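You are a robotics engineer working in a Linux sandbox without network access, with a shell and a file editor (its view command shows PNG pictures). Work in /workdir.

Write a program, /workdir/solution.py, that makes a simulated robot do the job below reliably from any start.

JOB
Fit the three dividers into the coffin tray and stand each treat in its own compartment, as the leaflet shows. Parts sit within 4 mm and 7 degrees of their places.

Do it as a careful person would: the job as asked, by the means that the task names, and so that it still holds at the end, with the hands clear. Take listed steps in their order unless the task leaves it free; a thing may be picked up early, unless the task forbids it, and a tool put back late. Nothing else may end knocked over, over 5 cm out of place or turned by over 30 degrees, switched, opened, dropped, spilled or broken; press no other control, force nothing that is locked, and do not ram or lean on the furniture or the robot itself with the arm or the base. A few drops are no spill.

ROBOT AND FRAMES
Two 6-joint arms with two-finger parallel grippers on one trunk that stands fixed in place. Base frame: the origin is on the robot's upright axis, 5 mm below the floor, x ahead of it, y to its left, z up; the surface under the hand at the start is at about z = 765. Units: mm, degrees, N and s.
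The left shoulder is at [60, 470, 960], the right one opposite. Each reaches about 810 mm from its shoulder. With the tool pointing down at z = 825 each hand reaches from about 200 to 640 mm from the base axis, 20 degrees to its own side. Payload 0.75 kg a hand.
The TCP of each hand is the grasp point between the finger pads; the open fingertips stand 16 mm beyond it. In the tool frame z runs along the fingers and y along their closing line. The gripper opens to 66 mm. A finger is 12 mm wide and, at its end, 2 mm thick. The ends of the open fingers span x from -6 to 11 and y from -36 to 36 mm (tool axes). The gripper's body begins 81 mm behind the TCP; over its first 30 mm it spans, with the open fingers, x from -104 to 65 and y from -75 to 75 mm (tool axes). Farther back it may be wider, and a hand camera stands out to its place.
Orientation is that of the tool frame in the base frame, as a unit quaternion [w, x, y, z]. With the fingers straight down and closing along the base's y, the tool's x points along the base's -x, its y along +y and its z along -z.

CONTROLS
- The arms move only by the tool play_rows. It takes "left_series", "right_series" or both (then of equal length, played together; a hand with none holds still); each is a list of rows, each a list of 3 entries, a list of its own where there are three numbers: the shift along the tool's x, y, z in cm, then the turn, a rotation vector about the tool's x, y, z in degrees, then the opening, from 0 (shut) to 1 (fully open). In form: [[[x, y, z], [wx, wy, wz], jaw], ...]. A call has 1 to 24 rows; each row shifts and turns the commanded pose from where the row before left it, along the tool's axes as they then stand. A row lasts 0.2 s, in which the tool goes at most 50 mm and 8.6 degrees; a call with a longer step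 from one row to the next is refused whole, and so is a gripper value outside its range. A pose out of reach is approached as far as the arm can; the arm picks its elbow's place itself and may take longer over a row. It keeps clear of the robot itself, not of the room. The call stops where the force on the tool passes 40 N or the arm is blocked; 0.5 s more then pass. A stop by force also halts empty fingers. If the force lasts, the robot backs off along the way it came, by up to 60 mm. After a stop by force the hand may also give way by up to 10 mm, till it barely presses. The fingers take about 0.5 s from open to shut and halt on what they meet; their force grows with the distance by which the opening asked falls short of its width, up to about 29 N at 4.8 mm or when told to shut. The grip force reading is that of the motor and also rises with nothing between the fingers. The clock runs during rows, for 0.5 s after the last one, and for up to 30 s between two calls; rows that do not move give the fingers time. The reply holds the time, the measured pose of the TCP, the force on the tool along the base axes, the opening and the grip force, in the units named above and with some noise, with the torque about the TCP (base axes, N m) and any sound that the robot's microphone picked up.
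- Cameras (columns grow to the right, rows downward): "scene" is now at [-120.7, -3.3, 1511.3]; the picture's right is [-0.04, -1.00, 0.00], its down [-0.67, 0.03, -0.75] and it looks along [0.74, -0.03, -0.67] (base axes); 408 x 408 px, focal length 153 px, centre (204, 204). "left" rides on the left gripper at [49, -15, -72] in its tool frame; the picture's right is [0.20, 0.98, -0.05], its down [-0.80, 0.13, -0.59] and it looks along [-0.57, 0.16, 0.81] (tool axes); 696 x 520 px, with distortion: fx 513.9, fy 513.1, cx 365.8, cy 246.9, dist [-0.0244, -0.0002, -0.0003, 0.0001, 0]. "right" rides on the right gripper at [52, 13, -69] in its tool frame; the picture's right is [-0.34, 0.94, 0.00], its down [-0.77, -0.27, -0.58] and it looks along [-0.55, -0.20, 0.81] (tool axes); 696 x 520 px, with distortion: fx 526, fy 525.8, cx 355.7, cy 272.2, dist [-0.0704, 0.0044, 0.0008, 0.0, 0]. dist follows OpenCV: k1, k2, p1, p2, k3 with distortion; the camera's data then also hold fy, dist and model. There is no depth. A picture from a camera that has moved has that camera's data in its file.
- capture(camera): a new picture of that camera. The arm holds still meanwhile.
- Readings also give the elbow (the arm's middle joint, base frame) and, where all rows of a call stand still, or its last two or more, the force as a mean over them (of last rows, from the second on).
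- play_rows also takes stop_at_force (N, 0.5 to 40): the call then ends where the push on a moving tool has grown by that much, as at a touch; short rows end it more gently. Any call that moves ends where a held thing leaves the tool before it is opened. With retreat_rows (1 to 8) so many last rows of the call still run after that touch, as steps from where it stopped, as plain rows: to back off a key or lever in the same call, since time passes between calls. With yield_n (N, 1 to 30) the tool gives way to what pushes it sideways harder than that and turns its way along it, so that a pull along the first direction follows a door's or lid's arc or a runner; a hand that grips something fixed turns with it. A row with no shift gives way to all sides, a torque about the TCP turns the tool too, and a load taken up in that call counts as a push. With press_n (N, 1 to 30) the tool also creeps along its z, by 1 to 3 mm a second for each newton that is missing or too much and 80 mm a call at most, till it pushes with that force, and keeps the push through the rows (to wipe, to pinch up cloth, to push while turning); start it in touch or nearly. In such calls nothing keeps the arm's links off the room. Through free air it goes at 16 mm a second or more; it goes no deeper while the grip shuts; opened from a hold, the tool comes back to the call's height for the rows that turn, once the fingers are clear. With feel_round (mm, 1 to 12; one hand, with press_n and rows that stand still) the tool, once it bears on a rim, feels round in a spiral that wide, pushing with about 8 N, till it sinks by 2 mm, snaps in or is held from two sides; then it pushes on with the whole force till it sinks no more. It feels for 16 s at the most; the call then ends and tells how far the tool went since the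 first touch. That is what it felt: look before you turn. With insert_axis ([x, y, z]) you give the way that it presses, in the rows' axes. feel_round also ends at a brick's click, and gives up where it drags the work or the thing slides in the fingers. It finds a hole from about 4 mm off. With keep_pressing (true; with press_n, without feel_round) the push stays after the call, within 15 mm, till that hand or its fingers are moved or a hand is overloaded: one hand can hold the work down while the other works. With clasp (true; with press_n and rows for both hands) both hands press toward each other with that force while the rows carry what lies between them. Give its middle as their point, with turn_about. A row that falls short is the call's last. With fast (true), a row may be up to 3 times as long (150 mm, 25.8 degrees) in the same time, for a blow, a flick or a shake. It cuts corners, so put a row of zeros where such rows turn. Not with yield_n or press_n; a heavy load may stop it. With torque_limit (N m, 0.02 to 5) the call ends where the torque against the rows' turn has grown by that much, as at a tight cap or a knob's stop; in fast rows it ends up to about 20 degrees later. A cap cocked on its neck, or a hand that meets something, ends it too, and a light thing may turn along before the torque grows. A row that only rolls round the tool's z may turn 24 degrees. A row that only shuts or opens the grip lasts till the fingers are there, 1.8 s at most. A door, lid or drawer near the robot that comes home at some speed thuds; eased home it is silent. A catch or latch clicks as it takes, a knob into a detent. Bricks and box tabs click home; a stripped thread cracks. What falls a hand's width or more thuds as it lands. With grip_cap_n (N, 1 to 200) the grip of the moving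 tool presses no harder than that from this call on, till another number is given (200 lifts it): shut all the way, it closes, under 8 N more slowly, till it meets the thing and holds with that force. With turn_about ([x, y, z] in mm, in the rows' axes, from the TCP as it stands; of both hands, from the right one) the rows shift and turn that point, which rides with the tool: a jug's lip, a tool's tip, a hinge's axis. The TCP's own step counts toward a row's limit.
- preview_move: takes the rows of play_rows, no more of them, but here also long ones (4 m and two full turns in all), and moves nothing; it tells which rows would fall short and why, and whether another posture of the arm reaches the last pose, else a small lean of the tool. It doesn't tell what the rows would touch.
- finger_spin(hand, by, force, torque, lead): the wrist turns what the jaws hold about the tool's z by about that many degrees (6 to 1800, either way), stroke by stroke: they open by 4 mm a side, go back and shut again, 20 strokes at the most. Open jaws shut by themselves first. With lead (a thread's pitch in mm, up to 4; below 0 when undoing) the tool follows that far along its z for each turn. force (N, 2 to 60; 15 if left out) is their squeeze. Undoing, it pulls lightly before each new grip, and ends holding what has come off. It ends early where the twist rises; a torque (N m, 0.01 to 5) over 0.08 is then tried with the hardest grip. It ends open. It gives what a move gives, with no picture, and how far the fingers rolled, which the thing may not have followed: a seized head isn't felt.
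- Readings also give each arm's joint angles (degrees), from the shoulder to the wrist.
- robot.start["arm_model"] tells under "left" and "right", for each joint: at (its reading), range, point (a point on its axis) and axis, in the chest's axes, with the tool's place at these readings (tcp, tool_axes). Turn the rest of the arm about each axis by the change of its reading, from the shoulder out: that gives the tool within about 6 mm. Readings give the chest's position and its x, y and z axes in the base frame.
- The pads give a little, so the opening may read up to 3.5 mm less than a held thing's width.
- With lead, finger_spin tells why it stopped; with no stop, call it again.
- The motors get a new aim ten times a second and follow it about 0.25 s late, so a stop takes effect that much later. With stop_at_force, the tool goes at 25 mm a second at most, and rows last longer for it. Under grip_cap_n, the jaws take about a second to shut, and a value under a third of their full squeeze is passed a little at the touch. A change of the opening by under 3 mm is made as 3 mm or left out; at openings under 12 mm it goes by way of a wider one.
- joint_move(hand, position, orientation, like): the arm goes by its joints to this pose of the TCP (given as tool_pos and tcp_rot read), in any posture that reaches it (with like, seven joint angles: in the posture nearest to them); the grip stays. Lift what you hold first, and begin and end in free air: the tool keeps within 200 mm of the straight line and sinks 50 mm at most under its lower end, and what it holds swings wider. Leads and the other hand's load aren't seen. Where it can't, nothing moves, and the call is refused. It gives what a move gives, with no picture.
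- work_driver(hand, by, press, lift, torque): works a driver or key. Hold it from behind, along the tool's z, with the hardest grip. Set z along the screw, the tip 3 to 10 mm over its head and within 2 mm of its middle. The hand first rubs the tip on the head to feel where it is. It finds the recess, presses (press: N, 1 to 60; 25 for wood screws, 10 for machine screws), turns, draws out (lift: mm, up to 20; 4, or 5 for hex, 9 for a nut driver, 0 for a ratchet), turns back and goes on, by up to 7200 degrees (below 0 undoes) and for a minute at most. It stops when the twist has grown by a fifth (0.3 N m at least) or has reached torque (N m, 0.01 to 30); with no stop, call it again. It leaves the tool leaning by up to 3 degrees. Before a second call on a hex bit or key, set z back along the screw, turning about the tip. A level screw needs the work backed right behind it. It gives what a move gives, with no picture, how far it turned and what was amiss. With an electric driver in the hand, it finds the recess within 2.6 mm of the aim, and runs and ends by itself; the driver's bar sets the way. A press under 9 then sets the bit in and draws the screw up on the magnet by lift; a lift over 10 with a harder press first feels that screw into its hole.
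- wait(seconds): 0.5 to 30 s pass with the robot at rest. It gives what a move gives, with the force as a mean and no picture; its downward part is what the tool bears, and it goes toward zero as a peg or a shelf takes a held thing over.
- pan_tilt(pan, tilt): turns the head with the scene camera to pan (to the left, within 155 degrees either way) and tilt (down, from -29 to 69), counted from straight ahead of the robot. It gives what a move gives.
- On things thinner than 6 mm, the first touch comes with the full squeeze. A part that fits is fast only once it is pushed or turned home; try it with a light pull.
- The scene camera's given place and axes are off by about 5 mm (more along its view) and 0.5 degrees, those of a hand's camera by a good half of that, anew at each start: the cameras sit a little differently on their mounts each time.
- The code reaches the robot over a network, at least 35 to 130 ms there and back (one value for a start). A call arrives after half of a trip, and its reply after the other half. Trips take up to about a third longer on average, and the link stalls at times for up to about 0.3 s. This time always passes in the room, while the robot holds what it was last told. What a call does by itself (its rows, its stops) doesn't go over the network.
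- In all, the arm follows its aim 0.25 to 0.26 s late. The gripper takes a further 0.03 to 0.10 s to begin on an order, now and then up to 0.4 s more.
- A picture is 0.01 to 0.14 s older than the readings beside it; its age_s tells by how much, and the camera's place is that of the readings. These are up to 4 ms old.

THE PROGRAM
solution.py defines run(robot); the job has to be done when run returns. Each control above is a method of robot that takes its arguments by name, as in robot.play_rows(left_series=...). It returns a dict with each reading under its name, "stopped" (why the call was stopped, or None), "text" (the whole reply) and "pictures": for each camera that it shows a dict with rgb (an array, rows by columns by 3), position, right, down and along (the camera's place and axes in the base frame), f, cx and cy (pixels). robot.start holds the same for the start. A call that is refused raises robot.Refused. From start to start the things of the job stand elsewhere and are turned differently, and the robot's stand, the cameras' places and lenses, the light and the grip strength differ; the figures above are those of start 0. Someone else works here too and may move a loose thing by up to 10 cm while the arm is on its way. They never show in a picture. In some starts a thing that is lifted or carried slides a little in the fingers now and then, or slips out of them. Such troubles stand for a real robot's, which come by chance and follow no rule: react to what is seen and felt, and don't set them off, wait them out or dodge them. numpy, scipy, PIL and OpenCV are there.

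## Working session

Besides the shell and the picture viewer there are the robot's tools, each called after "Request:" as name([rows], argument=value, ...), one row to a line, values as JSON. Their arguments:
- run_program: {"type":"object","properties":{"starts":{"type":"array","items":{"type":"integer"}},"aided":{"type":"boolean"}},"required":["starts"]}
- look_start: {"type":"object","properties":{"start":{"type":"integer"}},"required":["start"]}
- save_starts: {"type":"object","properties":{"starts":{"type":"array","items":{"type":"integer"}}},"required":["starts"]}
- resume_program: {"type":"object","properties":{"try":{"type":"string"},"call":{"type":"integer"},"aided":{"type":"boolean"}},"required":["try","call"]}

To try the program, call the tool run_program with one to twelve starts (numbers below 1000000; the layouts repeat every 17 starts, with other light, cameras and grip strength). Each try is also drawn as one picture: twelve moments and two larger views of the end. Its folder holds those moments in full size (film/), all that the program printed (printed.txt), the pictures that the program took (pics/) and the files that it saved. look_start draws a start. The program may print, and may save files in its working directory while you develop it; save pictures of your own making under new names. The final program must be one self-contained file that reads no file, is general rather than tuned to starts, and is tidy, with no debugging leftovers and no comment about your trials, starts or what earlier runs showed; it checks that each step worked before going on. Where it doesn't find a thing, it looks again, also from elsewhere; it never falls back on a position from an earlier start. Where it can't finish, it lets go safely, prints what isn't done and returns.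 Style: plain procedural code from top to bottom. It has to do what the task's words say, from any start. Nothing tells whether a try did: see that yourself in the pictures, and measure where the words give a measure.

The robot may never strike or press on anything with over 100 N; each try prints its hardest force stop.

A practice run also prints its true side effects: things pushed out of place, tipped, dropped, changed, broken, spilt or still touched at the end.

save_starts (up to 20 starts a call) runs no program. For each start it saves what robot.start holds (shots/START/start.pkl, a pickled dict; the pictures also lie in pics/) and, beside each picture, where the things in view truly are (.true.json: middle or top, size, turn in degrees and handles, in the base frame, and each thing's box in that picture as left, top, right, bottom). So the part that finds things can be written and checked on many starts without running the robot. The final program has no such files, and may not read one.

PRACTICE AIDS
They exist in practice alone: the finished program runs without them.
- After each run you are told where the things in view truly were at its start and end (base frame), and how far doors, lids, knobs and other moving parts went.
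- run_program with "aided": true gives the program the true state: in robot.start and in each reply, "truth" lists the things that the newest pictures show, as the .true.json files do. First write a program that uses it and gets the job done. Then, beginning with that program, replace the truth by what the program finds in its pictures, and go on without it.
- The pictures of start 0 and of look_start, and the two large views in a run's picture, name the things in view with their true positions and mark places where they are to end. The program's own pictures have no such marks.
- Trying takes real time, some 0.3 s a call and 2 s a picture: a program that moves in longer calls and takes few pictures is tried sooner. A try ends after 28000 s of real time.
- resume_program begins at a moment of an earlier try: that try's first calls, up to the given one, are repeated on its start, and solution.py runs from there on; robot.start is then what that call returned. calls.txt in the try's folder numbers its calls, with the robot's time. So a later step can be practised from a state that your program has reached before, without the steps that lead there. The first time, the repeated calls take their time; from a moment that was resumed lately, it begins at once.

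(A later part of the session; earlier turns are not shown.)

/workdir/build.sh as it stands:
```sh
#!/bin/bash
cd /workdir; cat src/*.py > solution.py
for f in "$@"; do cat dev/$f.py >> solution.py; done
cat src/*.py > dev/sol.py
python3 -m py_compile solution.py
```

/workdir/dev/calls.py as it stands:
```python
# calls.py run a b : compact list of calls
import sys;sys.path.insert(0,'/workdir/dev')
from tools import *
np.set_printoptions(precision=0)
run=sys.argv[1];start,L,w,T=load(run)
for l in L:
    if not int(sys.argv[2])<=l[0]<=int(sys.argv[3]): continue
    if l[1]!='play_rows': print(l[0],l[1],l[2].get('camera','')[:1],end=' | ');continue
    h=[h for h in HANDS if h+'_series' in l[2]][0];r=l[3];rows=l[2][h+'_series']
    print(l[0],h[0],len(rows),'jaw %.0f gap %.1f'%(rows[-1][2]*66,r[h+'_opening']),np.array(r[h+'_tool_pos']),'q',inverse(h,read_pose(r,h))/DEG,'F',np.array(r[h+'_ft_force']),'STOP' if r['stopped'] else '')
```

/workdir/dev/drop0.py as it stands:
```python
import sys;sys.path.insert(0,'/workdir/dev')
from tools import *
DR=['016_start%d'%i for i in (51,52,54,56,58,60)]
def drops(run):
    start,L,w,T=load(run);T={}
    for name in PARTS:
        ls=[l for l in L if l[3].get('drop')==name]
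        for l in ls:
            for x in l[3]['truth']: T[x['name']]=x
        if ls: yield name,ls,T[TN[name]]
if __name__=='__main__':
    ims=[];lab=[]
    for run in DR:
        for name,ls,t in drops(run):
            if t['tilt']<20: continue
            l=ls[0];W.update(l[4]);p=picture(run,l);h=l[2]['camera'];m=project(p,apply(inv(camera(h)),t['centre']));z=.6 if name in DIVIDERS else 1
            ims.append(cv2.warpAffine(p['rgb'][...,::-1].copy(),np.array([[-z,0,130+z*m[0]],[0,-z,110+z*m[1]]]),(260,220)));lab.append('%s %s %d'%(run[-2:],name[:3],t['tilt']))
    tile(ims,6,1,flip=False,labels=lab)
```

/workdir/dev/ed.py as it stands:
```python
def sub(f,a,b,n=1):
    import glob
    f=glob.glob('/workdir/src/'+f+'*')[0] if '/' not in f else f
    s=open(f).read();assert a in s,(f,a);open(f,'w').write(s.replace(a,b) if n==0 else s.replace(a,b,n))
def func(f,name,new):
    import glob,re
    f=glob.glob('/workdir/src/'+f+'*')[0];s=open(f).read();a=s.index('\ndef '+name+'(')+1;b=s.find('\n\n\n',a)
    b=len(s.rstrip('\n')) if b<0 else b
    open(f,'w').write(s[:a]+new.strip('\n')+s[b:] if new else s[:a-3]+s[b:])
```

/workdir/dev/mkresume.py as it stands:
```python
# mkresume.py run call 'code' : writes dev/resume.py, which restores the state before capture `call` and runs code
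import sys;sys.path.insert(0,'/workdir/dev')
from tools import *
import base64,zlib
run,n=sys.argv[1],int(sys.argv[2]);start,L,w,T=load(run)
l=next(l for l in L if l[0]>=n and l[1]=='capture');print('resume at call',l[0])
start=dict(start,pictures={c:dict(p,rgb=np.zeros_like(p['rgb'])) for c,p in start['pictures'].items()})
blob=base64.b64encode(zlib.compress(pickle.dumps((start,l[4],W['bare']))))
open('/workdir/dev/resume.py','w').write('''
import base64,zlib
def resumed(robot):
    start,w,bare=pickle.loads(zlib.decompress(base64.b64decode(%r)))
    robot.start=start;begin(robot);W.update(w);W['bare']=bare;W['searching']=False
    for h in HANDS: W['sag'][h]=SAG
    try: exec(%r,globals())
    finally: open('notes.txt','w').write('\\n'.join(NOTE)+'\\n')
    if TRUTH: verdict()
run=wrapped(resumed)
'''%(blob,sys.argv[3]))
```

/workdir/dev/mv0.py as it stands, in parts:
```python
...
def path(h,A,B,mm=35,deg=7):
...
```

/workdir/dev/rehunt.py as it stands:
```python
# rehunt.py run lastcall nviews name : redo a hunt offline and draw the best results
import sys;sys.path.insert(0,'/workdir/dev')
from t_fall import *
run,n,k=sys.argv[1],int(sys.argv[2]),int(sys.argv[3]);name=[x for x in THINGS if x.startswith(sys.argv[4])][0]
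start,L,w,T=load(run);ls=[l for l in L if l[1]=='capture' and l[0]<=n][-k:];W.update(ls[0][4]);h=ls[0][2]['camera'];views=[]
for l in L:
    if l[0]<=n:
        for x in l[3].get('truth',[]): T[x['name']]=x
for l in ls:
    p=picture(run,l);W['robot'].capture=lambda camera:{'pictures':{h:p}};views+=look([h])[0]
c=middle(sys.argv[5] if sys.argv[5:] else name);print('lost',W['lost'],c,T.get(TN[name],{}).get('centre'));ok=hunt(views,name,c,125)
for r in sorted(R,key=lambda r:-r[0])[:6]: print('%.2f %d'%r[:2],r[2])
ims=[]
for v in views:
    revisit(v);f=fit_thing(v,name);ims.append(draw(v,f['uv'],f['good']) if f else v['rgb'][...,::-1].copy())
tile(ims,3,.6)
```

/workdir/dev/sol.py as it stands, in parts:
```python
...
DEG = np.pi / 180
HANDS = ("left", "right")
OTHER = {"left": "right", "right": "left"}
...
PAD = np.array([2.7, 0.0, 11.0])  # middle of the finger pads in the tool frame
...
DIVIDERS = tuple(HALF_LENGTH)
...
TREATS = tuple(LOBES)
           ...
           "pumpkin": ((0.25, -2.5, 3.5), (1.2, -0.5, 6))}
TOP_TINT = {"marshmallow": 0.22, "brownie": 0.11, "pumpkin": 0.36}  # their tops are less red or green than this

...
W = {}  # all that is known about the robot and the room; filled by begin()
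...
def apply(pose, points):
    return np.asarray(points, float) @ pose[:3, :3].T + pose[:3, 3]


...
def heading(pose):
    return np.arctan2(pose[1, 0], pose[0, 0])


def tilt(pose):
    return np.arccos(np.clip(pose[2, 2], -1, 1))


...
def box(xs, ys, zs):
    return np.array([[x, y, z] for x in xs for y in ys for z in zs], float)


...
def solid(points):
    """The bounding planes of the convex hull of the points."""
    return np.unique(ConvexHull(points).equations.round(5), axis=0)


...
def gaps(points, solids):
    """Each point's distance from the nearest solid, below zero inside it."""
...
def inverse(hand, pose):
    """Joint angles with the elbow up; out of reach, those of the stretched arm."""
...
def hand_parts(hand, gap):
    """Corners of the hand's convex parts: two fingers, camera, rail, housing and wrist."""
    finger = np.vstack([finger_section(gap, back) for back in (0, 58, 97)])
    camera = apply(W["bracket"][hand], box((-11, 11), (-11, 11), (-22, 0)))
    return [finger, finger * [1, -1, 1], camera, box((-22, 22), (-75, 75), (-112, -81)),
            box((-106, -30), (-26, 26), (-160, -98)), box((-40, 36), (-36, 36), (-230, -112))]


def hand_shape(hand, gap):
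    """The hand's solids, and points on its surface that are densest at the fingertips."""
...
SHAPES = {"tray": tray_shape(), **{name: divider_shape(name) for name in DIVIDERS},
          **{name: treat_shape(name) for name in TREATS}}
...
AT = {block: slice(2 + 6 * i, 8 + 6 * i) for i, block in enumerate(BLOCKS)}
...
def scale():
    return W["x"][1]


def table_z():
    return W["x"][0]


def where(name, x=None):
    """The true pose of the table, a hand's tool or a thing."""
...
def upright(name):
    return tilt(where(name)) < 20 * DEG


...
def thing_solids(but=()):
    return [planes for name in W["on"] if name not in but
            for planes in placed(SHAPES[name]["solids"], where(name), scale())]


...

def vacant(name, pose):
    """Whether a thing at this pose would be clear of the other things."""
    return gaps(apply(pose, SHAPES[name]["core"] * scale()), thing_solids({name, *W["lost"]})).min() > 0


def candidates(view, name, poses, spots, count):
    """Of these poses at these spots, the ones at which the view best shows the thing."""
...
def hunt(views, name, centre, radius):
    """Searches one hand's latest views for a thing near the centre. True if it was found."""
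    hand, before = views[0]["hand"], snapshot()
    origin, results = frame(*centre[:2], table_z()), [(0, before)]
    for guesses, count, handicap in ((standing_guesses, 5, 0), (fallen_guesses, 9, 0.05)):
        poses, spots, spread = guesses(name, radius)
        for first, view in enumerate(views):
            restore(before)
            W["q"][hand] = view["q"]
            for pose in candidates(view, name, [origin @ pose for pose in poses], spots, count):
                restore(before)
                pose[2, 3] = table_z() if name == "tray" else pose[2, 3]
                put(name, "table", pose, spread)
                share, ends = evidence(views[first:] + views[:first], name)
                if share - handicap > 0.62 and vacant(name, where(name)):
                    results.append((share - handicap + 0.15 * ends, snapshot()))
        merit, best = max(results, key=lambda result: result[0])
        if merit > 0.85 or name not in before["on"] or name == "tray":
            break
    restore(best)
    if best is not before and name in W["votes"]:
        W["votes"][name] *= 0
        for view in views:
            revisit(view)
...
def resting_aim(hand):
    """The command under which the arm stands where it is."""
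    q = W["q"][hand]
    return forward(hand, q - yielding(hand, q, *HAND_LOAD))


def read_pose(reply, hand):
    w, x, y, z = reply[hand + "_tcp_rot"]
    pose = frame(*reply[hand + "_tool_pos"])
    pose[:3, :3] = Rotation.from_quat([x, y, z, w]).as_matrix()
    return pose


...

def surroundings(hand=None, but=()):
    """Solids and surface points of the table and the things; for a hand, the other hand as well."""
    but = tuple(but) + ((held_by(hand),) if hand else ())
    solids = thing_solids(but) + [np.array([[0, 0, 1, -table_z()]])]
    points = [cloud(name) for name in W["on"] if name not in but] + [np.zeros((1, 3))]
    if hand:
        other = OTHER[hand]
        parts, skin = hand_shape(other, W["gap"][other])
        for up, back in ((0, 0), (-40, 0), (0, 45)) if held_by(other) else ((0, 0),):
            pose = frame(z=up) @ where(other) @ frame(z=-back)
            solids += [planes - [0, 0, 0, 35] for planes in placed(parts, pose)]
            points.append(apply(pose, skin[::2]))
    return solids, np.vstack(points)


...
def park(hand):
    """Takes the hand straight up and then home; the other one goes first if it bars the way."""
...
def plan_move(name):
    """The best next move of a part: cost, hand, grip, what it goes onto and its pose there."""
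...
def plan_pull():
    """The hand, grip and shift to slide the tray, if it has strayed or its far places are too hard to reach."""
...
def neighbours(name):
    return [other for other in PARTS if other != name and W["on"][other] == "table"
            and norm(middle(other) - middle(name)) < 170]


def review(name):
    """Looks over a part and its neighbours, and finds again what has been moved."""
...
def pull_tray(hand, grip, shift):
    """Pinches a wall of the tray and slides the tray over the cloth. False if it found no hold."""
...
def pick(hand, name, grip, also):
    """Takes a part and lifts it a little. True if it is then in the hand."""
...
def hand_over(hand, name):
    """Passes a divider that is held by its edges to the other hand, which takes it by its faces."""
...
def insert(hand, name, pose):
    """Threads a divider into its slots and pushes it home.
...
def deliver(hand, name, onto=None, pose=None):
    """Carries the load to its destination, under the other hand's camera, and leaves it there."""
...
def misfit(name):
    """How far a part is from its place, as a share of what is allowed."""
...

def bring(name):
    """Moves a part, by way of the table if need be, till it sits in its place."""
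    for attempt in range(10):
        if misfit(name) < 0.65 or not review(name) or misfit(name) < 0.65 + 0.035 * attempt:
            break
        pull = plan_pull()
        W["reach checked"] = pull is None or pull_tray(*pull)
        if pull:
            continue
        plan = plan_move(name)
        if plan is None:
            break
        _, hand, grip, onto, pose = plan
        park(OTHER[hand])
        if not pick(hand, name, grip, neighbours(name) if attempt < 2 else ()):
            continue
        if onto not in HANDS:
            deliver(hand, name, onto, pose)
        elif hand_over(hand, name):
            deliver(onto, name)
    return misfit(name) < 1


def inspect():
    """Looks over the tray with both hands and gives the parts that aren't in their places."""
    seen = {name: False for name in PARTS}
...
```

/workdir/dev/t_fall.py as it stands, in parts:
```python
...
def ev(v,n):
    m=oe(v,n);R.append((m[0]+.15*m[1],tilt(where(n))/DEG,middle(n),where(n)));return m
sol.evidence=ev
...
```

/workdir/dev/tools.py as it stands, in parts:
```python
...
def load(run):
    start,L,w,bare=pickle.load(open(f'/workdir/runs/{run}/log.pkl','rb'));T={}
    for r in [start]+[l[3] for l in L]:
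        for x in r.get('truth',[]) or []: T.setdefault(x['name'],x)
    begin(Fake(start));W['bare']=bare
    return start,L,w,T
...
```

View /workdir/v/a.png

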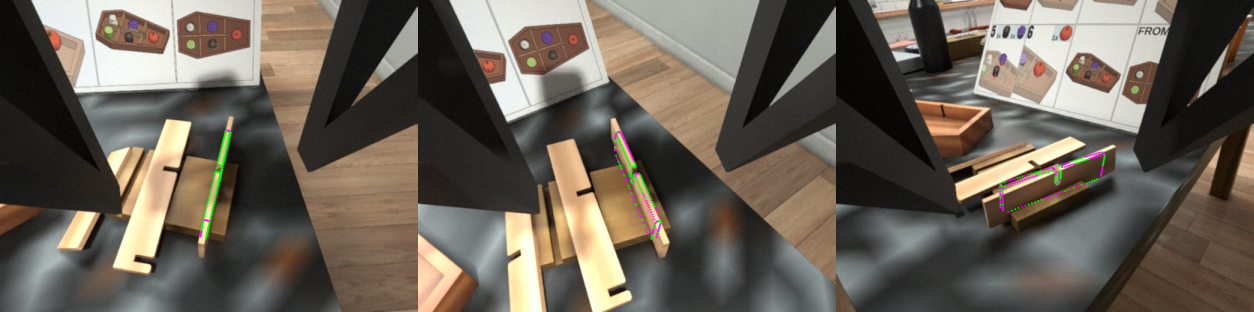

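```bash
cd /workdir && python3 - <<'E'
import sys;sys.path.insert(0,'dev')
from ed import *
func('55','vacant','''
def vacant(name, pose):
    """Whether a thing at this pose would be clear of the other things, and not a second sight of a part."""
    core, unknown = apply(pose, SHAPES[name]["core"] * scale()), {name, *W["lost"]}
    return gaps(core, thing_solids(unknown)).min() > 0 and np.median(gaps(core, thing_solids({"tray", *unknown}))) > 6
''')
sub('55','''    for guesses, count, handicap in ((standing_guesses, 5, 0), (fallen_guesses, 9, 0.05)):''','''    rounds = (standing_guesses, 5, 0.62, 0), (fallen_guesses, 9, 0.78 if name in DIVIDERS else 0.67, 0.05)
    for guesses, count, enough, handicap in rounds:''')
sub('55','if share - handicap > 0.62 and','if share > enough and')
E
python3 dev/mkresume.py 016_start52 266 "
W['lost']=set(PARTS);recover();survey=lambda:True;begin=lambda r:0;real_run(W['robot'])" && ./build.sh hooks trace resume
```

```text
resume at call 266
```

Request:
resume_program(try="016_start52", call=266, aided=true)

```text
start 52: the program ran to its end; ended at 1757 s after 664 calls; force stops 0; side effects: none; picture: runs/022_start52/film.png
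truly, at the start (base frame, mm): coffin tray middle [468.0, -138.0, 774.0], turned -69.0 degrees; long cross divider middle [469.0, -422.0, 778.0], turned 160.0 degrees; short cross divider middle [485.0, -343.0, 778.0], turned 160.0 degrees; middle divider middle [471.0, -380.0, 778.0], turned 160.0 degrees; meringue ghost middle [553.0, 84.0, 790.0], turned -81.0 degrees; lime marshmallow middle [424.0, 108.0, 784.0], turned 169.0 degrees; mini cupcake middle [420.0, 50.0, 789.0], turned -84.0 degrees; cobweb brownie middle [554.0, 158.0, 781.0], turned -71.0 degrees; pumpkin cake middle [488.0, 108.0, 786.0], turned 17.0 degrees; white serving slab middle [481.0, 110.0, 762.0], turned -77.0 degrees; divider holder middle [471.0, -380.0, 765.0], turned -110.0 degrees; flask cap middle [763.0, 213.0, 979.0], turned 111.0 degrees
truly, at the end (base frame, mm): coffin tray middle [467.0, -139.0, 774.0], turned -71.0 degrees; long cross divider middle [452.0, -92.0, 781.0], turned -161.0 degrees; short cross divider middle [480.0, -175.0, 781.0], turned -161.0 degrees; middle divider middle [457.0, -106.0, 781.0], turned -71.0 degrees; meringue ghost middle [466.0, -52.0, 790.0], turned -69.0 degrees; lime marshmallow middle [416.0, -70.0, 784.0], turned 88.0 degrees; mini cupcake middle [493.0, -125.0, 789.0], turned -174.0 degrees; cobweb brownie middle [438.0, -143.0, 781.0], turned -80.0 degrees; pumpkin cake middle [493.0, -217.0, 784.0], turned 1.0 degrees; divider holder middle [472.0, -376.0, 765.0], turned -112.0 degrees; pizza box lid middle [598.0, 453.0, 796.0], turned to -0.0 degrees (shut 0.0, open 125.0); pizza box middle [582.0, 453.0, 778.0], turned 87.0 degrees
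truly, parts that move: pizza box lid turns from 0 (shut) to 125 (open) degrees: -0 at the start, -0 to -0 on the way, -0 at the end; straw box flap turns from 0 (shut) to 88 (open) degrees: 0 at the start, 0 to 0 on the way, 0 at the end
10-10 hunt lon 0
10-10 hunt mid 87
19-19 hunt sho 120
29-29 hunt mar 0
29-29 hunt cup 0
29-29 hunt bro 85
29-29 hunt pum 0
29-29 hunt gho 99
83-83 sho 6.0 r u51 lean89 left
96-115 hand_over True
115-115 other dest table
198-198 mid 4.0 r u27 lean89 left
209-227 hand_over True
227-227 other dest tray
284-284 gho 27.8 l u-8 lean120 table
322-322 gho 9.1 r u-9 lean45 table
344-344 other dest table
#350 STOP  [" the arm would meet the robot's body; short by 6.0 mm and 0.0 degrees)"]
349-350 LOWER FAILED gho
352-352 other dest table
#371 STOP  [" the arm would meet the robot's body; short by 5.0 mm and 0.0 degrees)"]
380-392 PICK FAILED gho
506-506 bro 10.8 l u-7 lean54 table
All dividers and treats are in place.
VERDICT FAIL lon 1.2/0/0 sho 0.8/0/0 mid 1.4/0/0 gho 1.0/2/0 mar 2.5/0/0 cup 0.4/0/0 bro 1.1/0/0 pum 11.8/0/99
cpu 299 calls 664
```

```bash
cd /workdir; sed -i "s/R.append((m\[0\]+.15\*m\[1\],tilt(where(n))\/DEG,middle(n),where(n)))/R.append((m[0]+.15*m[1],tilt(where(n))\/DEG,middle(n),where(n),m[1]))/" dev/t_fall.py; sed -i "s/print('%.2f %d'%r\[:2\],r\[2\])/print('%.2f %d'%r[:2],r[2],'%.2f'%r[4],np.arctan2(*r[3][1::-1,2])\/\/DEG)/; s/\[:6\]:/[:12]:/" dev/rehunt.py; python3 dev/rehunt.py 022_start52 29 3 pum marshmallow; python3 dev/calls.py 022_start52 349 350;python3 dev/calls.py 022_start52 370 371
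```

```text
lost {'pumpkin', 'marshmallow', 'cupcake', 'ghost', 'brownie'} [406.  92. 783.] [450.0, 237.0, 776.0]
0.81 150 [444. 232. 780.] 0.61 -94.0
0.80 170 [446. 234. 779.] 0.71 6.0
0.78 0 [447. 235. 787.] -0.25 14.0
0.78 0 [447. 235. 787.] -0.25 33.0
0.78 0 [447. 235. 787.] -0.19 9.0
0.78 83 [446. 231. 785.] 0.30 -96.0
0.78 81 [446. 232. 784.] 0.02 -121.0
0.77 0 [446. 235. 787.] -0.25 -11.0
0.77 144 [446. 234. 781.] 0.36 -124.0
0.77 140 [446. 232. 780.] 0.33 -82.0
0.77 149 [447. 235. 778.] 0.32 -144.0
0.77 140 [447. 235. 778.] 0.32 -145.0
349 capture r | 350 r 3 jaw 0 gap 27.1 [331.  52. 834.] q [ 75.  44.  78. -57.  48. -83.] F [-2. -6.  5.] 
370 r 3 jaw 43 gap 42.2 [336.  51. 793.] q [ 72.  45.  87. -71.  31. -80.] F [ 0.  1. -1.] 
371 r 15 jaw 43 gap 42.2 [332.  48. 811.] q [ 72.  42.  89. -69.  32. -81.] F [ 4.  6. -5.] 
```

View /workdir/v/a.png

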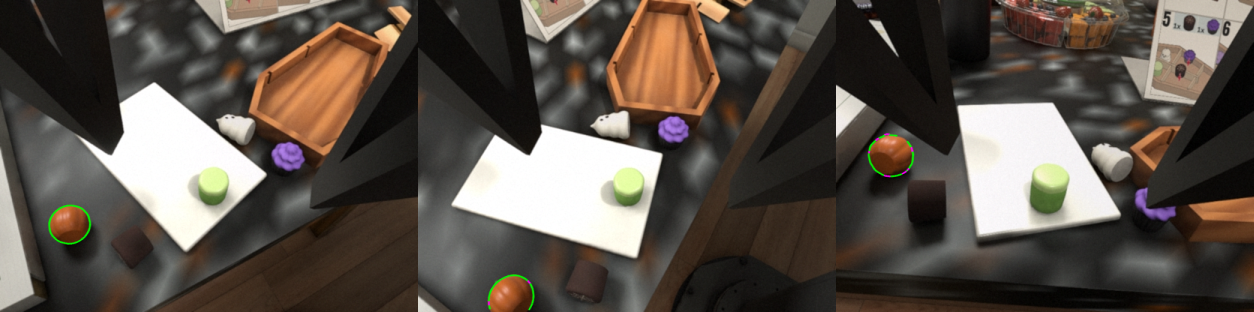

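```bash
cd /workdir && cat > dev/t1.py <<'E'
import sys;sys.path.insert(0,'/workdir/dev')
from tools import *
np.set_printoptions(precision=0)
import subprocess
ok=[]
for f in sorted(glob.glob('runs/01[2-7]*/log.pkl')+glob.glob('runs/02*/log.pkl')):
    run=f.split('/')[1];start,L,w,T=load(run);last=None
    for l in L:
        if l[1]!='play_rows': continue
        h=[h for h in HANDS if h+'_series' in l[2]][0];P=read_pose(l[3],h)
        pts=apply(P,np.vstack(hand_parts(h,66)));lo=pts[pts[:,0].argmin()];wr=apply(P,[0,0,-W['links'][3]])
        if "robot's body" in l[3]['text']:
            if last is None or norm(last-wr)>10: print(run[-2:],l[0],h[0],'tcp',P[:3,3],'wrist',wr,'minx',lo,pts[:,0].argmin(),inverse(h,P)/DEG)
            last=wr
        else: ok.append(np.r_[wr,lo])
ok=np.array(ok)
for z in range(880,1060,20):
    m=(ok[:,2]>=z)&(ok[:,2]<z+20)&(abs(ok[:,1])<300)
    if m.any(): print(z,ok[m,0].min().round(),end=' | ')
print(W['links'])
E
python3 dev/t1.py
```

```text
34 240 l tcp [180. 470. 904.] wrist [ 186.  553. 1086.] minx [110. 516. 979.] 24 [ 33. -30. 153. -20.  74.  72.]
34 274 l tcp [201. 460. 892.] wrist [ 216.  568. 1060.] minx [131. 493. 974.] 37 [ 32. -18. 151. -26.  72. 108.]
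34 283 l tcp [185. 445. 888.] wrist [ 216.  543. 1059.] minx [122. 477. 976.] 37 [ 25. -20. 153. -24.  71. 102.]
34 319 l tcp [200. 462. 892.] wrist [ 211.  568. 1060.] minx [128. 495. 971.] 37 [ 33. -19. 151. -26.  71. 111.]
34 328 l tcp [185. 451. 887.] wrist [ 210.  552. 1058.] minx [119. 484. 972.] 37 [ 29. -20. 153. -24.  71. 106.]
34 347 l tcp [120. 510. 970.] wrist [ 119.  552. 1165.] minx [  45.  509. 1084.] 36 [ 54. -52. 147.  -7.  94. 109.]
34 363 l tcp [202. 464. 888.] wrist [ 213.  573. 1055.] minx [131. 497. 968.] 37 [ 34. -17. 151. -26.  71. 110.]
34 372 l tcp [186. 451. 882.] wrist [ 217.  551. 1052.] minx [123. 483. 969.] 37 [ 27. -18. 153. -23.  70. 104.]
34 392 l tcp [111. 517. 972.] wrist [ 107.  556. 1168.] minx [  37.  508. 1086.] 36 [ 62. -52. 147.  -6.  95. 112.]
34 408 l tcp [202. 461. 888.] wrist [ 216.  571. 1054.] minx [132. 493. 969.] 37 [ 33. -16. 151. -27.  71. 109.]
34 417 l tcp [187. 448. 882.] wrist [ 218.  550. 1051.] minx [124. 480. 969.] 37 [ 27. -18. 153. -24.  70. 104.]
34 452 l tcp [199. 468. 893.] wrist [ 209.  576. 1061.] minx [127. 501. 973.] 37 [ 36. -18. 151. -26.  72. 112.]
34 461 l tcp [184. 456. 888.] wrist [ 211.  557. 1058.] minx [119. 489. 973.] 37 [ 30. -20. 153. -23.  72. 107.]
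34 480 l tcp [117. 516. 970.] wrist [ 114.  562. 1164.] minx [  41.  517. 1083.] 36 [ 60. -50. 147.  -8.  95. 115.]
34 496 l tcp [200. 461. 892.] wrist [ 215.  570. 1059.] minx [131. 492. 975.] 37 [ 33. -18. 151. -26.  72. 107.]
34 505 l tcp [185. 449. 885.] wrist [ 215.  550. 1055.] minx [122. 479. 974.] 37 [ 27. -19. 153. -24.  71. 102.]
34 525 l tcp [121. 511. 971.] wrist [ 115.  537. 1169.] minx [  47.  491. 1084.] 36 [ 51. -56. 147.  -6.  93.  98.]
34 541 l tcp [202. 463. 885.] wrist [ 213.  576. 1050.] minx [130. 499. 964.] 37 [ 35. -16. 151. -27.  70. 114.]
34 550 l tcp [187. 450. 881.] wrist [ 214.  555. 1048.] minx [122. 485. 965.] 37 [ 29. -17. 153. -25.  70. 108.]
34 571 l tcp [119. 514. 970.] wrist [ 114.  544. 1167.] minx [  46.  497. 1084.] 36 [ 54. -54. 147.  -6.  93. 102.]
34 577 l tcp [150. 493. 952.] wrist [ 212.  546. 1135.] minx [ 103.  502. 1055.] 37 [ 26. -32. 144.  -6.  92.  89.]
34 586 l tcp [201. 461. 890.] wrist [ 214.  568. 1058.] minx [130. 494. 971.] 37 [ 33. -18. 151. -26.  71. 109.]
34 595 l tcp [187. 446. 884.] wrist [ 217.  543. 1056.] minx [123. 477. 972.] 37 [ 25. -20. 153. -24.  70. 102.]
52 350 r tcp [331.  52. 834.] wrist [193.  16. 973.] minx [136.  39. 966.] 48 [ 75.  44.  78. -57.  48. -83.]
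52 371 r tcp [332.  48. 811.] wrist [206. -20. 949.] minx [145. -13. 941.] 48 [ 72.  42.  89. -69.  32. -81.]
880 159.0 | 900 193.0 | 920 159.0 | 940 152.0 | 960 122.0 | 980 226.0 | 1000 167.0 | 1020 -0.0 | 1040 7.0 | (np.float64(59.52701607448642), np.float64(299.9732060655882), np.float64(300.0054166177671), np.float64(199.65122088281856))
```

```bash
cd /workdir && sed -i 's/^            if last is None.*//; /^for z in range/,$d' dev/t1.py && cat >> dev/t1.py <<'E'
for y in range(-400,400,50):
    m=(ok[:,4]>=y)&(ok[:,4]<y+50)
    if m.any(): print(y,ok[m][ok[m,3].argmin(),[3,5]],end=' | ')
E
python3 dev/t1.py
```

```text
-400 [ 178. 1053.] | -350 [ 149. 1076.] | -300 [  86. 1119.] | -250 [ 101. 1117.] | -200 [ -98. 1069.] | -150 [ -61. 1151.] | -100 [ -40. 1131.] | -50 [ -39. 1062.] | 0 [-100. 1084.] | 50 [ -93. 1137.] | 100 [ -82. 1085.] | 150 [ -59. 1031.] | 200 [ -52. 1169.] | 250 [ -22. 1268.] | 300 [   3. 1113.] | 350 [ 152. 1161.] | 
```

```bash
cd /workdir && cat > dev/t1.py <<'E'
import sys;sys.path.insert(0,'/workdir/dev')
from tools import *
np.set_printoptions(precision=0)
ok=[];bad=[];Z=(860,880,900,920,940);wild=set()
for f in sorted(glob.glob('runs/01[2-7]*/log.pkl')+glob.glob('runs/02*/log.pkl')):
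    run=f.split('/')[1];start,L,w,T=load(run)
    for l in L:
        if l[1]!='play_rows': continue
        h=[h for h in HANDS if h+'_series' in l[2]][0];P=read_pose(l[3],h)
        pts=apply(P,hand_shape(h,66)[1]);r=[pts[pts[:,2]<z,0].min(initial=999) for z in Z]
        if pts[:,0].min()<30: wild.add(run)
        (bad if "robot's body" in l[3]['text'] else ok).append(r+[P[1,3]])
ok=np.array(ok);print(np.sort(ok,0)[[0,5,50],:5],np.array(bad)[[0,1,2,-2,-1]],wild)
E
python3 dev/t1.py
```

```text
[[155.  74.   6.   3. -33.]
 [157.  78.  10.   7.   5.]
 [207. 128. 102.  40.  31.]] [[999. 188. 184. 148. 139. 470.]
 [999. 224. 158. 150. 142. 460.]
 [999. 224. 158. 150. 142. 460.]
 [164. 142. 142. 142. 142.  52.]
 [154. 154. 154. 154. 154.  48.]] {'013_start49', '015_start62', '017_start68', '015_start56', '015_start60', '022_start52', '016_start56', '013_start44', '015_start59', '015_start57', '015_start52', '012_start34', '013_start41', '015_start58', '013_start45', '013_start46', '013_start40'}
```

```bash
cd /workdir && cat > dev/t1.py <<'E'
import sys;sys.path.insert(0,'/workdir/dev')
from tools import *
np.set_printoptions(precision=0)
for run in ('017_start68','022_start52','015_start62'):
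    start,L,w,T=load(run);last=0
    for l in L:
        if l[1]!='play_rows': continue
        h=[h for h in HANDS if h+'_series' in l[2]][0];P=read_pose(l[3],h)
        pts=apply(P,hand_shape(h,66)[1])
        if pts[:,0].min()<30 and l[0]>last+3: last=l[0];print(run[-2:],l[0],h[0],P[:3,3],inverse(h,P)/DEG,l[3].get('stack',[])[3:7])
E
python3 dev/t1.py
```

```text
68 206 l [116. -84. 966.] [-95.  52.  32.  32. 102. -96.] ['glide', 'travel', 'go_to_view', 'deliver']
52 450 l [ 167.  -40. 1002.] [-90.  28.  66.  32.  81. -79.] ['glide', 'travel', 'go_to_view', 'deliver']
62 249 r [ 135.   71. 1018.] [ 88.  38.  42. -15.  95.  68.] []
62 324 r [ 127.  -57. 1017.] [ 87.   6.  93. -14.  73.  62.] []
```

```bash
cd /workdir && python3 - <<'E'
import sys;sys.path.insert(0,'dev')
from ed import *
sub('65','''def surroundings(hand=None, but=()):
    """Solids and surface points of the table and the things; for a hand, the other hand as well."""''','''TRUNK = solid(box((-300, 160), (-700, 700), (0, 865)))


def surroundings(hand=None, but=()):
    """Solids and surface points of table, trunk and things; for a hand, the other hand as well."""''')
sub('65','[np.array([[0, 0, 1, -table_z()]])]','[np.array([[0, 0, 1, -table_z()]]), TRUNK]')
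sub('00','"pumpkin": 0.36}','"pumpkin": 0.27}')
sub('55','share - handicap + 0.15 * ends','share - handicap + min(0.15 * ends, 0.3 * ends)')
func('80','bring','''
def bring(name):
    """Moves a part, by way of the table or the other hand if need be, till it sits in its place."""
    for attempt in range(12):
        if misfit(name) < 0.65 or not review(name) or misfit(name) < 0.65 + 0.03 * attempt:
            break
        pull = plan_pull()
        W["reach checked"] = pull is None or pull_tray(*pull)
        if pull:
            continue
        plan, fallen = plan_move(name), not upright(name)
        if plan is None:
            break
        _, hand, grip, onto, pose = plan
        park(OTHER[hand])
        if not pick(hand, name, grip, neighbours(name) if attempt < 2 else ()):
            continue
        if onto not in HANDS:
            deliver(hand, name, onto, pose)
        elif hand_over(hand, name):
            deliver(onto, name)
        if fallen and name in TREATS:
            W["lost"].add(name)  # only a new search tells for sure which way up it is now
    return misfit(name) < 1
''')
E
python3 dev/mkresume.py 016_start58 266 "
W['lost']=set(PARTS);recover();survey=lambda:True;begin=lambda r:0;real_run(W['robot'])" && ./build.sh hooks trace resume
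```

```text
resume at call 266
```

Request:
resume_program(try="016_start58", call=266, aided=true)

```text
start 58: the program ran to its end; ended at 2765 s after 1199 calls; force stops 0; side effects: board treat cupcake is still touched; picture: runs/023_start58/film.png
truly, at the start (base frame, mm): coffin tray middle [486.0, 1.0, 771.0], turned -94.0 degrees; long cross divider middle [448.0, 235.0, 776.0], turned 179.0 degrees; short cross divider middle [449.0, 323.0, 776.0], turned 179.0 degrees; middle divider middle [448.0, 279.0, 776.0], turned 179.0 degrees; meringue ghost middle [505.0, -267.0, 788.0], turned -63.0 degrees; lime marshmallow middle [375.0, -191.0, 781.0], turned 73.0 degrees; mini cupcake middle [374.0, -253.0, 787.0], turned 88.0 degrees; cobweb brownie middle [528.0, -209.0, 778.0], turned 90.0 degrees; pumpkin cake middle [437.0, -212.0, 783.0], turned -159.0 degrees; white serving slab middle [432.0, -231.0, 758.0], turned -103.0 degrees; divider holder middle [448.0, 279.0, 761.0], turned -91.0 degrees; sweets board leaflet middle [712.0, -137.0, 879.0], turned -90.0 degrees
truly, at the end (base frame, mm): coffin tray middle [493.0, 0.0, 771.0], turned -97.0 degrees; long cross divider middle [500.0, 53.0, 779.0], turned 173.0 degrees; short cross divider middle [487.0, -42.0, 779.0], turned -7.0 degrees; middle divider middle [497.0, 37.0, 779.0], turned -97.0 degrees; meringue ghost middle [534.0, 86.0, 789.0], turned -97.0 degrees; lime marshmallow middle [472.0, 93.0, 782.0], turned 60.0 degrees; mini cupcake middle [344.0, -2.0, 820.0], turned 90.0 degrees; cobweb brownie middle [535.0, -1.0, 781.0], turned 54.0 degrees; pumpkin cake middle [494.0, -100.0, 784.0], turned -155.0 degrees; white serving slab middle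 [432.0, -231.0, 758.0], turned -103.0 degrees; divider holder middle [458.0, 274.0, 761.0], turned -90.0 degrees; sweets board leaflet middle [712.0, -137.0, 879.0], turned -90.0 degrees
truly, parts that move: pizza box lid turns from 0 (shut) to 125 (open) degrees: -0 at the start, -0 to -0 on the way, -0 at the end
 hunt gho 1
599-612 PICK FAILED gho
738-738 other dest tray
745-745 other dest table
779-779 other dest tray
786-786 other dest tray
792-792 other dest tray
798-798 other dest table
836-836 other dest table
874-874 other dest tray
881-881 other dest tray
887-887 other dest tray
893-893 other dest table
928-928 other dest tray
934-934 other dest table
968-968 other dest tray
974-974 other dest tray
980-980 other dest tray
986-986 other dest table
1020-1020 other dest tray
1027-1027 other dest table
1065-1065 other dest tray
1071-1071 other dest table
1107-1107 other dest tray
1114-1114 other dest table
1147-1147 other dest tray
1153-1153 other dest table
1186-1186 other dest tray
1193-1193 other dest table
Traceback (most recent call last):
  File "solution.py", line 2080, in go
    try: main(spy)
         ~~~~^^^^^
  File "solution.py", line 2134, in resumed
    try: exec("\nW['lost']=set(PARTS);recover();survey=lambda:True;begin=lambda r:0;real_run(W['robot'])",globals())
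         ~~~~^^^^^^^^^^^^^^^^^^^^^^^^^^^^^^^^^^^^^^^^^^^^^^^^^^^^^^^^^^^^^^^^^^^^^^^^^^^^^^^^^^^^^^^^^^^^^^^^^^^^^^^
  File "<string>", line 2, in <module>
  File "solution.py", line 2040, in run
    do_job()
    ~~~~~~^^
  File "solution.py", line 2030, in do_job
    left_over = [name for name in step if not bring(name)]
                                              ~~~~~^^^^^^
  File "solution.py", line 2005, in bring
    deliver(hand, name, onto, pose)
    ~~~~~~~^^^^^^^^^^^^^^^^^^^^^^^^
  File "solution.py", line 1955, in deliver
    if insert(hand, name, pose) if slotted else lower(hand, name, onto, pose):
                                                ~~~~~^^^^^^^^^^^^^^^^^^^^^^^^
  File "solution.py", line 2102, in g
    n=W['robot'].n;r=f(*a,**k);s=fmt(r,*a)
                     ~^^^^^^^^
  File "solution.py", line 1909, in lower
    if not (settle(hand, at(30), 2, 2) and settle(hand, at(5), 1.5, 2)):
            ~~~~~~^^^^^^^^^^^^^^^^^^^^
  File "solution.py", line 1184, in settle
    if not move(hand, goal, pace):
           ~~~~^^^^^^^^^^^^^^^^^^
  File "solution.py", line 1163, in move
    done = follow(hand, waypoints(hand, where(hand), goal, pace))
  File "solution.py", line 1147, in follow
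    return play(hand, aims + aims[-1:])
  File "solution.py", line 1079, in play
    reply = W["robot"].play_rows(**{hand + "_series": rows}, **options)
  File "solution.py", line 2066, in f
    assert s.n<1200,'too long'
           ^^^^^^^^
AssertionError: too long

cpu 530 calls 1200
```

```bash
cd /workdir && head -60 runs/023_start58/printed.txt | grep -v "^[0-9]\{4\}" | cut -c1-90 | head -48 | paste -sd'|'; grep "cup" runs/023_start58/notes.txt | head -8
```

```text
10-10 hunt lon 90|10-10 hunt sho 90|19-19 hunt mid 91|19-19 hunt bro 85|19-19 hunt pum 0|29-29 hunt mar 0|29-29 hunt cup 0|38-38 hunt gho 100|44-44 lon 4.6 l u-30 lean89 right|44-56 PICK FAILED lon|59-59 lon 4.5 l u-52 lean89 right|59-72 PICK FAILED lon|76-76 lon 4.5 l u30 lean89 right|76-89 PICK FAILED lon|93-93 lon 4.6 l u50 lean89 right|93-106 PICK FAILED lon|109-109 lon 5.2 l u-62 lean89 right|122-136 hand_over True|136-136 other dest table|181-215 INSERT FAILED lon|217-217 other dest table|305-305 sho 4.0 l u-47 lean89 right|315-330 hand_over True|330-330 other dest tray|373-373 mid 4.3 l u70 lean89 right|373-379 PICK FAILED mid|389-389 hunt mid 90|392-392 mid 4.0 l u62 lean89 right|403-419 hand_over True|419-419 other dest table|509-509 gho 16.6 r u-10 lean120 table|547-547 hunt gho 98|550-550 gho 7.5 l u-10 lean50 table|567-567 other dest table|595-595 hunt gho 1|599-612 PICK FAILED gho|738-738 other dest tray|745-745 other dest table|779-779 other dest tray|786-786 other dest tray|792-792 other dest tray|798-798 other dest table|836-836 other dest table|874-874 other dest tray|881-881 other dest tray|887-887 other dest tray|893-893 other dest table|928-928 other dest tray
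#729 cup 6.1 r u2 lean35 tray
#764 cup misfit inf
#768 cup 6.1 r u1 lean35 tray
#818 cup misfit inf
#822 cup 6.0 r u-4 lean35 tray
#858 cup misfit inf
#862 cup 6.1 r u1 lean35 tray
#914 cup misfit inf
```

```bash
cd /workdir && python3 dev/calls.py 023_start58 604 611; python3 dev/calls.py 022_start52 385 391; grep -n "lon" runs/023_start58/notes.txt | head -14;  python3 dev/calls.py 023_start58 205 216
```

```text
604 l 6 jaw 66 gap 66.0 [335. -13. 830.] q [-64.  49.  58.  10.  72.  83.] F [ 1. -1.  2.] 
605 capture l | 606 l 2 jaw 47 gap 48.0 [334. -12. 826.] q [-64.  49.  59.  10.  72.  83.] F [ 1. -2.  2.] 
607 l 7 jaw 47 gap 48.0 [338. -10. 796.] q [-63.  51.  60.  11.  68.  83.] F [ 0. -1.  2.] 
608 l 2 jaw 47 gap 48.0 [338. -10. 796.] q [-63.  51.  60.  10.  68.  82.] F [-0. -2. -0.] 
609 l 2 jaw 47 gap 48.0 [338. -10. 795.] q [-63.  51.  60.  10.  68.  82.] F [ 1. -2.  1.] 
610 l 2 jaw 47 gap 48.0 [336.  -8. 791.] q [-63.  51.  61.  10.  67.  82.] F [ 2. -4. -2.] 
611 l 14 jaw 47 gap 48.0 [328. -10. 860.] q [-64.  46.  57.  10.  77.  83.] F [ 1. -2. -2.] 
385 capture r | 386 r 2 jaw 45 gap 45.1 [336.  52. 836.] q [63. 46. 63. -1. 57.  4.] F [-1. -2.  0.] 
387 r 8 jaw 45 gap 45.1 [340.  58. 802.] q [62. 50. 61. -1. 54.  4.] F [-3. -5.  1.] 
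388 r 3 jaw 45 gap 45.1 [340.  58. 801.] q [62. 51. 61. -1. 54.  4.] F [-3. -4.  1.] 
389 r 2 jaw 45 gap 45.1 [340.  58. 801.] q [62. 50. 61. -1. 54.  4.] F [-1. -0.  2.] 
390 r 2 jaw 45 gap 45.1 [340.  58. 801.] q [62. 51. 61. -1. 54.  4.] F [ 0. -0.  2.] 
391 r 14 jaw 45 gap 45.1 [334.  47. 875.] q [62. 42. 62. -1. 62.  4.] F [ 4.  6. -1.] 
2:#159 lon misfit inf
3:#163 lon 2.8 l u52 lean30 tray
5:#192 lon [-1.] [-3.6 -4. ] [1.2 1. ] @24
6:#195 lon [0.3] [-1.6 -2.9] [0.6 0.7] @24
7:#198 lon [0.5] [-0.  -1.8] [-0.4  0.5] @24
8:#201 lon [1.] [-0.3 -0.4] [-0.7  0.3] @24
9:#204 lon [-0.] [-0.2 -0.3] [-4.9 -4.4] @24
10:#208 lon [0.1] [-0.1 -0.3] [22.3 13.3] @0
11:#211 lon [-1.] [-0.1  0. ] [30.6  3.1] @0
12:#215 lon [-0.8] [0.1 0.6] [30.6  2.2] @0
13:#240 lon misfit inf
14:#245 lon 3.1 l u48 lean25 tray
16:#275 lon [1.9] [-2.4 -2.5] [0.7 0.8] @24
17:#278 lon [1.2] [-0.  -1.4] [-0.2  0.4] @24
205 l 24 jaw 0 gap 4.1 [539.  51. 809.] q [-47.  52.  61.  26.  44. -57.] F [-5.  5.  4.] 
206 l 2 jaw 0 gap 4.1 [539.  50. 808.] q [-47.  53.  60.  26.  45. -57.] F [-5.  5.  3.] 
207 capture r | 208 capture l | 209 l 9 jaw 0 gap 4.0 [539.  49. 800.] q [-48.  53.  63.  33.  41. -64.] F [-2.  0. 14.] 
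210 capture r | 211 capture l | 212 l 24 jaw 0 gap 4.1 [537.  49. 797.] q [-50.  51.  71.  54.  34. -84.] F [-2.  1. 17.] 
213 l 4 jaw 0 gap 4.1 [537.  48. 796.] q [-50.  52.  71.  57.  34. -87.] F [-3.  0. 18.] 
214 capture r | 215 capture l | 216 l 9 jaw 0 gap 4.0 [536.  49. 833.] q [-50.  47.  72.  54.  36. -82.] F [ 1. -1. -4.] 
```

```bash
cd /workdir && cat > dev/t1.py <<'E'
import sys;sys.path.insert(0,'/workdir/dev')
from tools import *
np.set_printoptions(precision=1)
for run,h,a,b in (('023_start58','left',560,611),('022_start52','right',366,391)):
    start,L,w,T=load(run);prev=None;P=[l for l in L if l[1]=='play_rows' and h+'_series' in l[2]]
    for l in P:
        q=W['q'][h]=inverse(h,read_pose(l[3],h))
        if a<=l[0]<=b and (abs(q-prev).max()>.3*DEG or 'move' in l[3]['stack']) and (l[0]>b-8 or l[0]%3==0):
            aim=l[3]['aim'][h];print(l[0],l[3]['stack'][3:5],'dq',(q-prev)/DEG,'lag',(inverse(h,aim)-inverse(h,resting_aim(h)))/DEG)
        prev=q
    s=[l for l in L if l[1]=='capture' and l[0]<b][-1][4];print(s['sag'][h]/DEG,s['play'][h]/DEG)
E
python3 dev/t1.py
```

```text
561 ['glide', 'travel'] dq [   1.9    1.2   -4.     7.1    8.2 -103.8] lag [ 0.4  1.  -0.  -0.3  0.2 -0.4]
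573 ['move', 'settle'] dq [ 0.   1.8 -0.1 -1.8 -0.1  2.1] lag [ 0.1  0.8  0.2 -0.3 -0.1  0. ]
579 ['press', 'lower'] dq [-0.   0.6 -0.2 -0.5  0.   0.2] lag [ 0.1  0.9  0.4 -0.2 -0.2  0.3]
582 ['glide', 'withdraw'] dq [  4.1 -11.4   3.7   7.8   5.2  -7.7] lag [ 0.3 -0.6  1.  -0.1  0.2 -0.3]
600 ['glide', 'travel'] dq [-58.6  55.9 -42.2   8.8  -1.5  69.3] lag [-0.2  1.1 -0.5 -0.4  0.2  0.4]
604 ['move', 'reach_for'] dq [-1.1  2.   1.8  0.3 -3.5 -1.5] lag [-0.3  0.9  1.  -0.5 -0.3 -0.1]
606 ['reach_for', 'pick'] dq [-0.   0.2  0.3  0.1 -0.3  0. ] lag [-0.2  0.7  0.6 -0.6  0.1 -0.1]
607 ['move', 'settle'] dq [ 0.4  2.4  1.5  0.3 -4.1 -0.1] lag [ 0.4  0.7  1.1 -0.7 -0.2 -0.3]
608 ['move', 'settle'] dq [ 0.  -0.2  0.3 -0.1 -0.2 -0.1] lag [ 0.1 -0.   0.8 -0.7  0.1 -0.1]
609 ['move', 'settle'] dq [ 0.   0.2 -0.2  0.   0.1 -0.1] lag [ 0.1  0.5  0.8 -0.8  0.1  0. ]
610 ['move', 'settle'] dq [-0.  -0.   0.9 -0.1 -0.5  0. ] lag [ 0.1 -0.2  0.1 -0.7  0.6  0.1]
611 ['glide', 'withdraw'] dq [-1.  -5.1 -4.  -0.2  9.7  0.5] lag [-0.1 -0.8 -0.4 -0.9  0.5  0.6]
[-0.1 -0.1 -0.4  0.2 -0.1  0.2] [0.3 0.7 0.2 0.  0.1 0.1]
366 ['move', 'settle'] dq [-0.2  0.   0.  -0.  -0.3  0.2] lag [-0.5 -1.3  0.4  0.5  0.5 -0.2]
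375 ['glide', 'park'] dq [-39.5 -48.7  31.1  47.5  29.8  47.6] lag [-0.7 -0.4  0.9 -0.2 -0.4  0.8]
381 ['glide', 'travel'] dq [ 62.8  68.4 -57.8  -1.6 -25.2   3.8] lag [ 0.   1.3 -0.5 -0.1 -0.5  0.5]
384 ['move', 'reach_for'] dq [-0.1  6.1 -6.2 -0.2  0.2  0.3] lag [-0.8  1.2 -0.5  0.  -0.7  0.4]
386 ['reach_for', 'pick'] dq [-0.1  0.1 -0.1 -0.1 -0.3  0.2] lag [-0.6  1.1 -0.4  0.1 -0.4  0.2]
387 ['move', 'settle'] dq [-0.2  4.4 -1.6  0.4 -2.7 -0.3] lag [-0.6  1.1 -0.4 -0.  -0.5 -0.2]
388 ['move', 'settle'] dq [ 0.   0.2 -0.1 -0.   0.   0. ] lag [-0.4  1.   0.  -0.2 -0.6  0. ]
389 ['move', 'settle'] dq [-0.  -0.   0.   0.  -0.2 -0. ] lag [-0.4  1.1  0.1 -0.3 -0.5  0.1]
390 ['move', 'settle'] dq [ 0.   0.  -0.1  0.   0.1 -0. ] lag [-0.4  1.1  0.1 -0.3 -0.5  0.1]
391 ['glide', 'withdraw'] dq [ 0.  -8.3  0.9 -0.   7.5  0. ] lag [-0.1 -0.8  0.5  0.1 -0.3 -0. ]
[ 0.2  0.3  0.1 -0.1  0.  -0. ] [0.3 0.7 0.4 0.1 0.  0.2]
```

```bash
cd /workdir && python3 dev/show.py 022_start52 gho 1 2 383 385 && cp v/a.png v/b.png && python3 dev/show.py 023_start58 gho 1 2 603 605 && python3 -c "
import cv2,numpy as np
a,b=cv2.imread('v/a.png'),cv2.imread('v/b.png');cv2.imwrite('v/a.png',np.hstack([b,a]))"
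```

```text
(no output)
```

View /workdir/v/a.png

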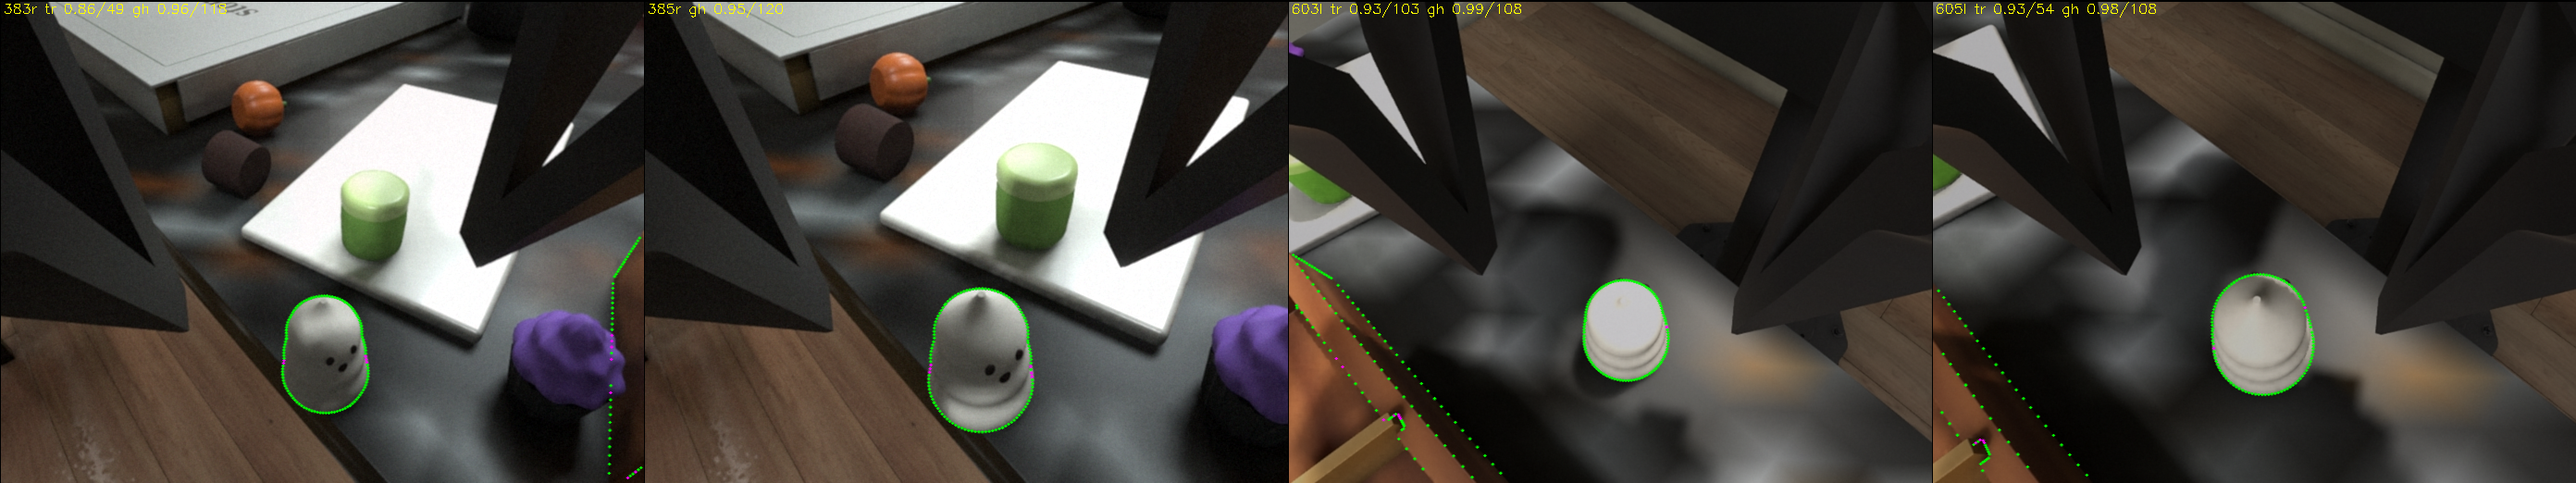

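```bash
cd /workdir && cat > dev/t1.py <<'E'
import sys;sys.path.insert(0,'/workdir/dev')
from tools import *
np.set_printoptions(precision=1)
for run,h,a,b in (('023_start58','left',607,610),('022_start52','right',387,390)):
    start,L,w,T=load(run);W.update([l for l in L if l[1]=='capture' and l[0]>b][0][4])
    for l in L:
        if a<=l[0]<=b:
            W['q'][h]=inverse(h,read_pose(l[3],h));print(l[0],apply(where(h),PAD)-apply(where('ghost'),[0,0,29*scale()]),'lean %.1f'%(180-tilt(where(h))/DEG),'az %.1f'%(heading(inv(where('ghost'))@where(h))/DEG),W['x'][AT[h,'flex']][:3])
E
python3 dev/t1.py; grep gho runs/022_start52/notes.txt runs/023_start58/notes.txt
```

```text
607 [ 2.  -0.6  1.7] lean 10.5 az 89.7 [-0.  0.  0.]
608 [ 1.4 -0.5  1.8] lean 10.4 az 89.9 [-0.  0.  0.]
609 [ 1.5 -0.4  0.9] lean 10.4 az 90.0 [-0.  0.  0.]
610 [-0.5  2.1 -3.3] lean 10.3 az 89.8 [-0.  0.  0.]
387 [-0.3  0.6  6.6] lean 15.8 az -105.2 [-0.   0.1 -0. ]
388 [-0.4  0.2  4.9] lean 15.7 az -105.2 [-0.   0.1 -0. ]
389 [-0.2  0.7  5.1] lean 15.8 az -105.2 [-0.   0.1 -0. ]
390 [-0.1  0.9  5.2] lean 15.8 az -105.2 [-0.   0.1 -0. ]
runs/022_start52/notes.txt:#318 gho misfit inf
runs/022_start52/notes.txt:#374 gho misfit inf
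runs/022_start52/notes.txt:#379 gho 0.3 r u0 lean15 tray
runs/022_start52/notes.txt:#396 gho 1.4 r u0 lean15 tray
runs/022_start52/notes.txt:#430 gho misfit 0.33
runs/023_start58/notes.txt:#537 gho misfit inf
runs/023_start58/notes.txt:#585 gho misfit inf
runs/023_start58/notes.txt:#599 gho 0.6 l u0 lean10 tray
runs/023_start58/notes.txt:#617 gho 0.6 l u0 lean15 tray
runs/023_start58/notes.txt:#655 gho misfit 0.26
```

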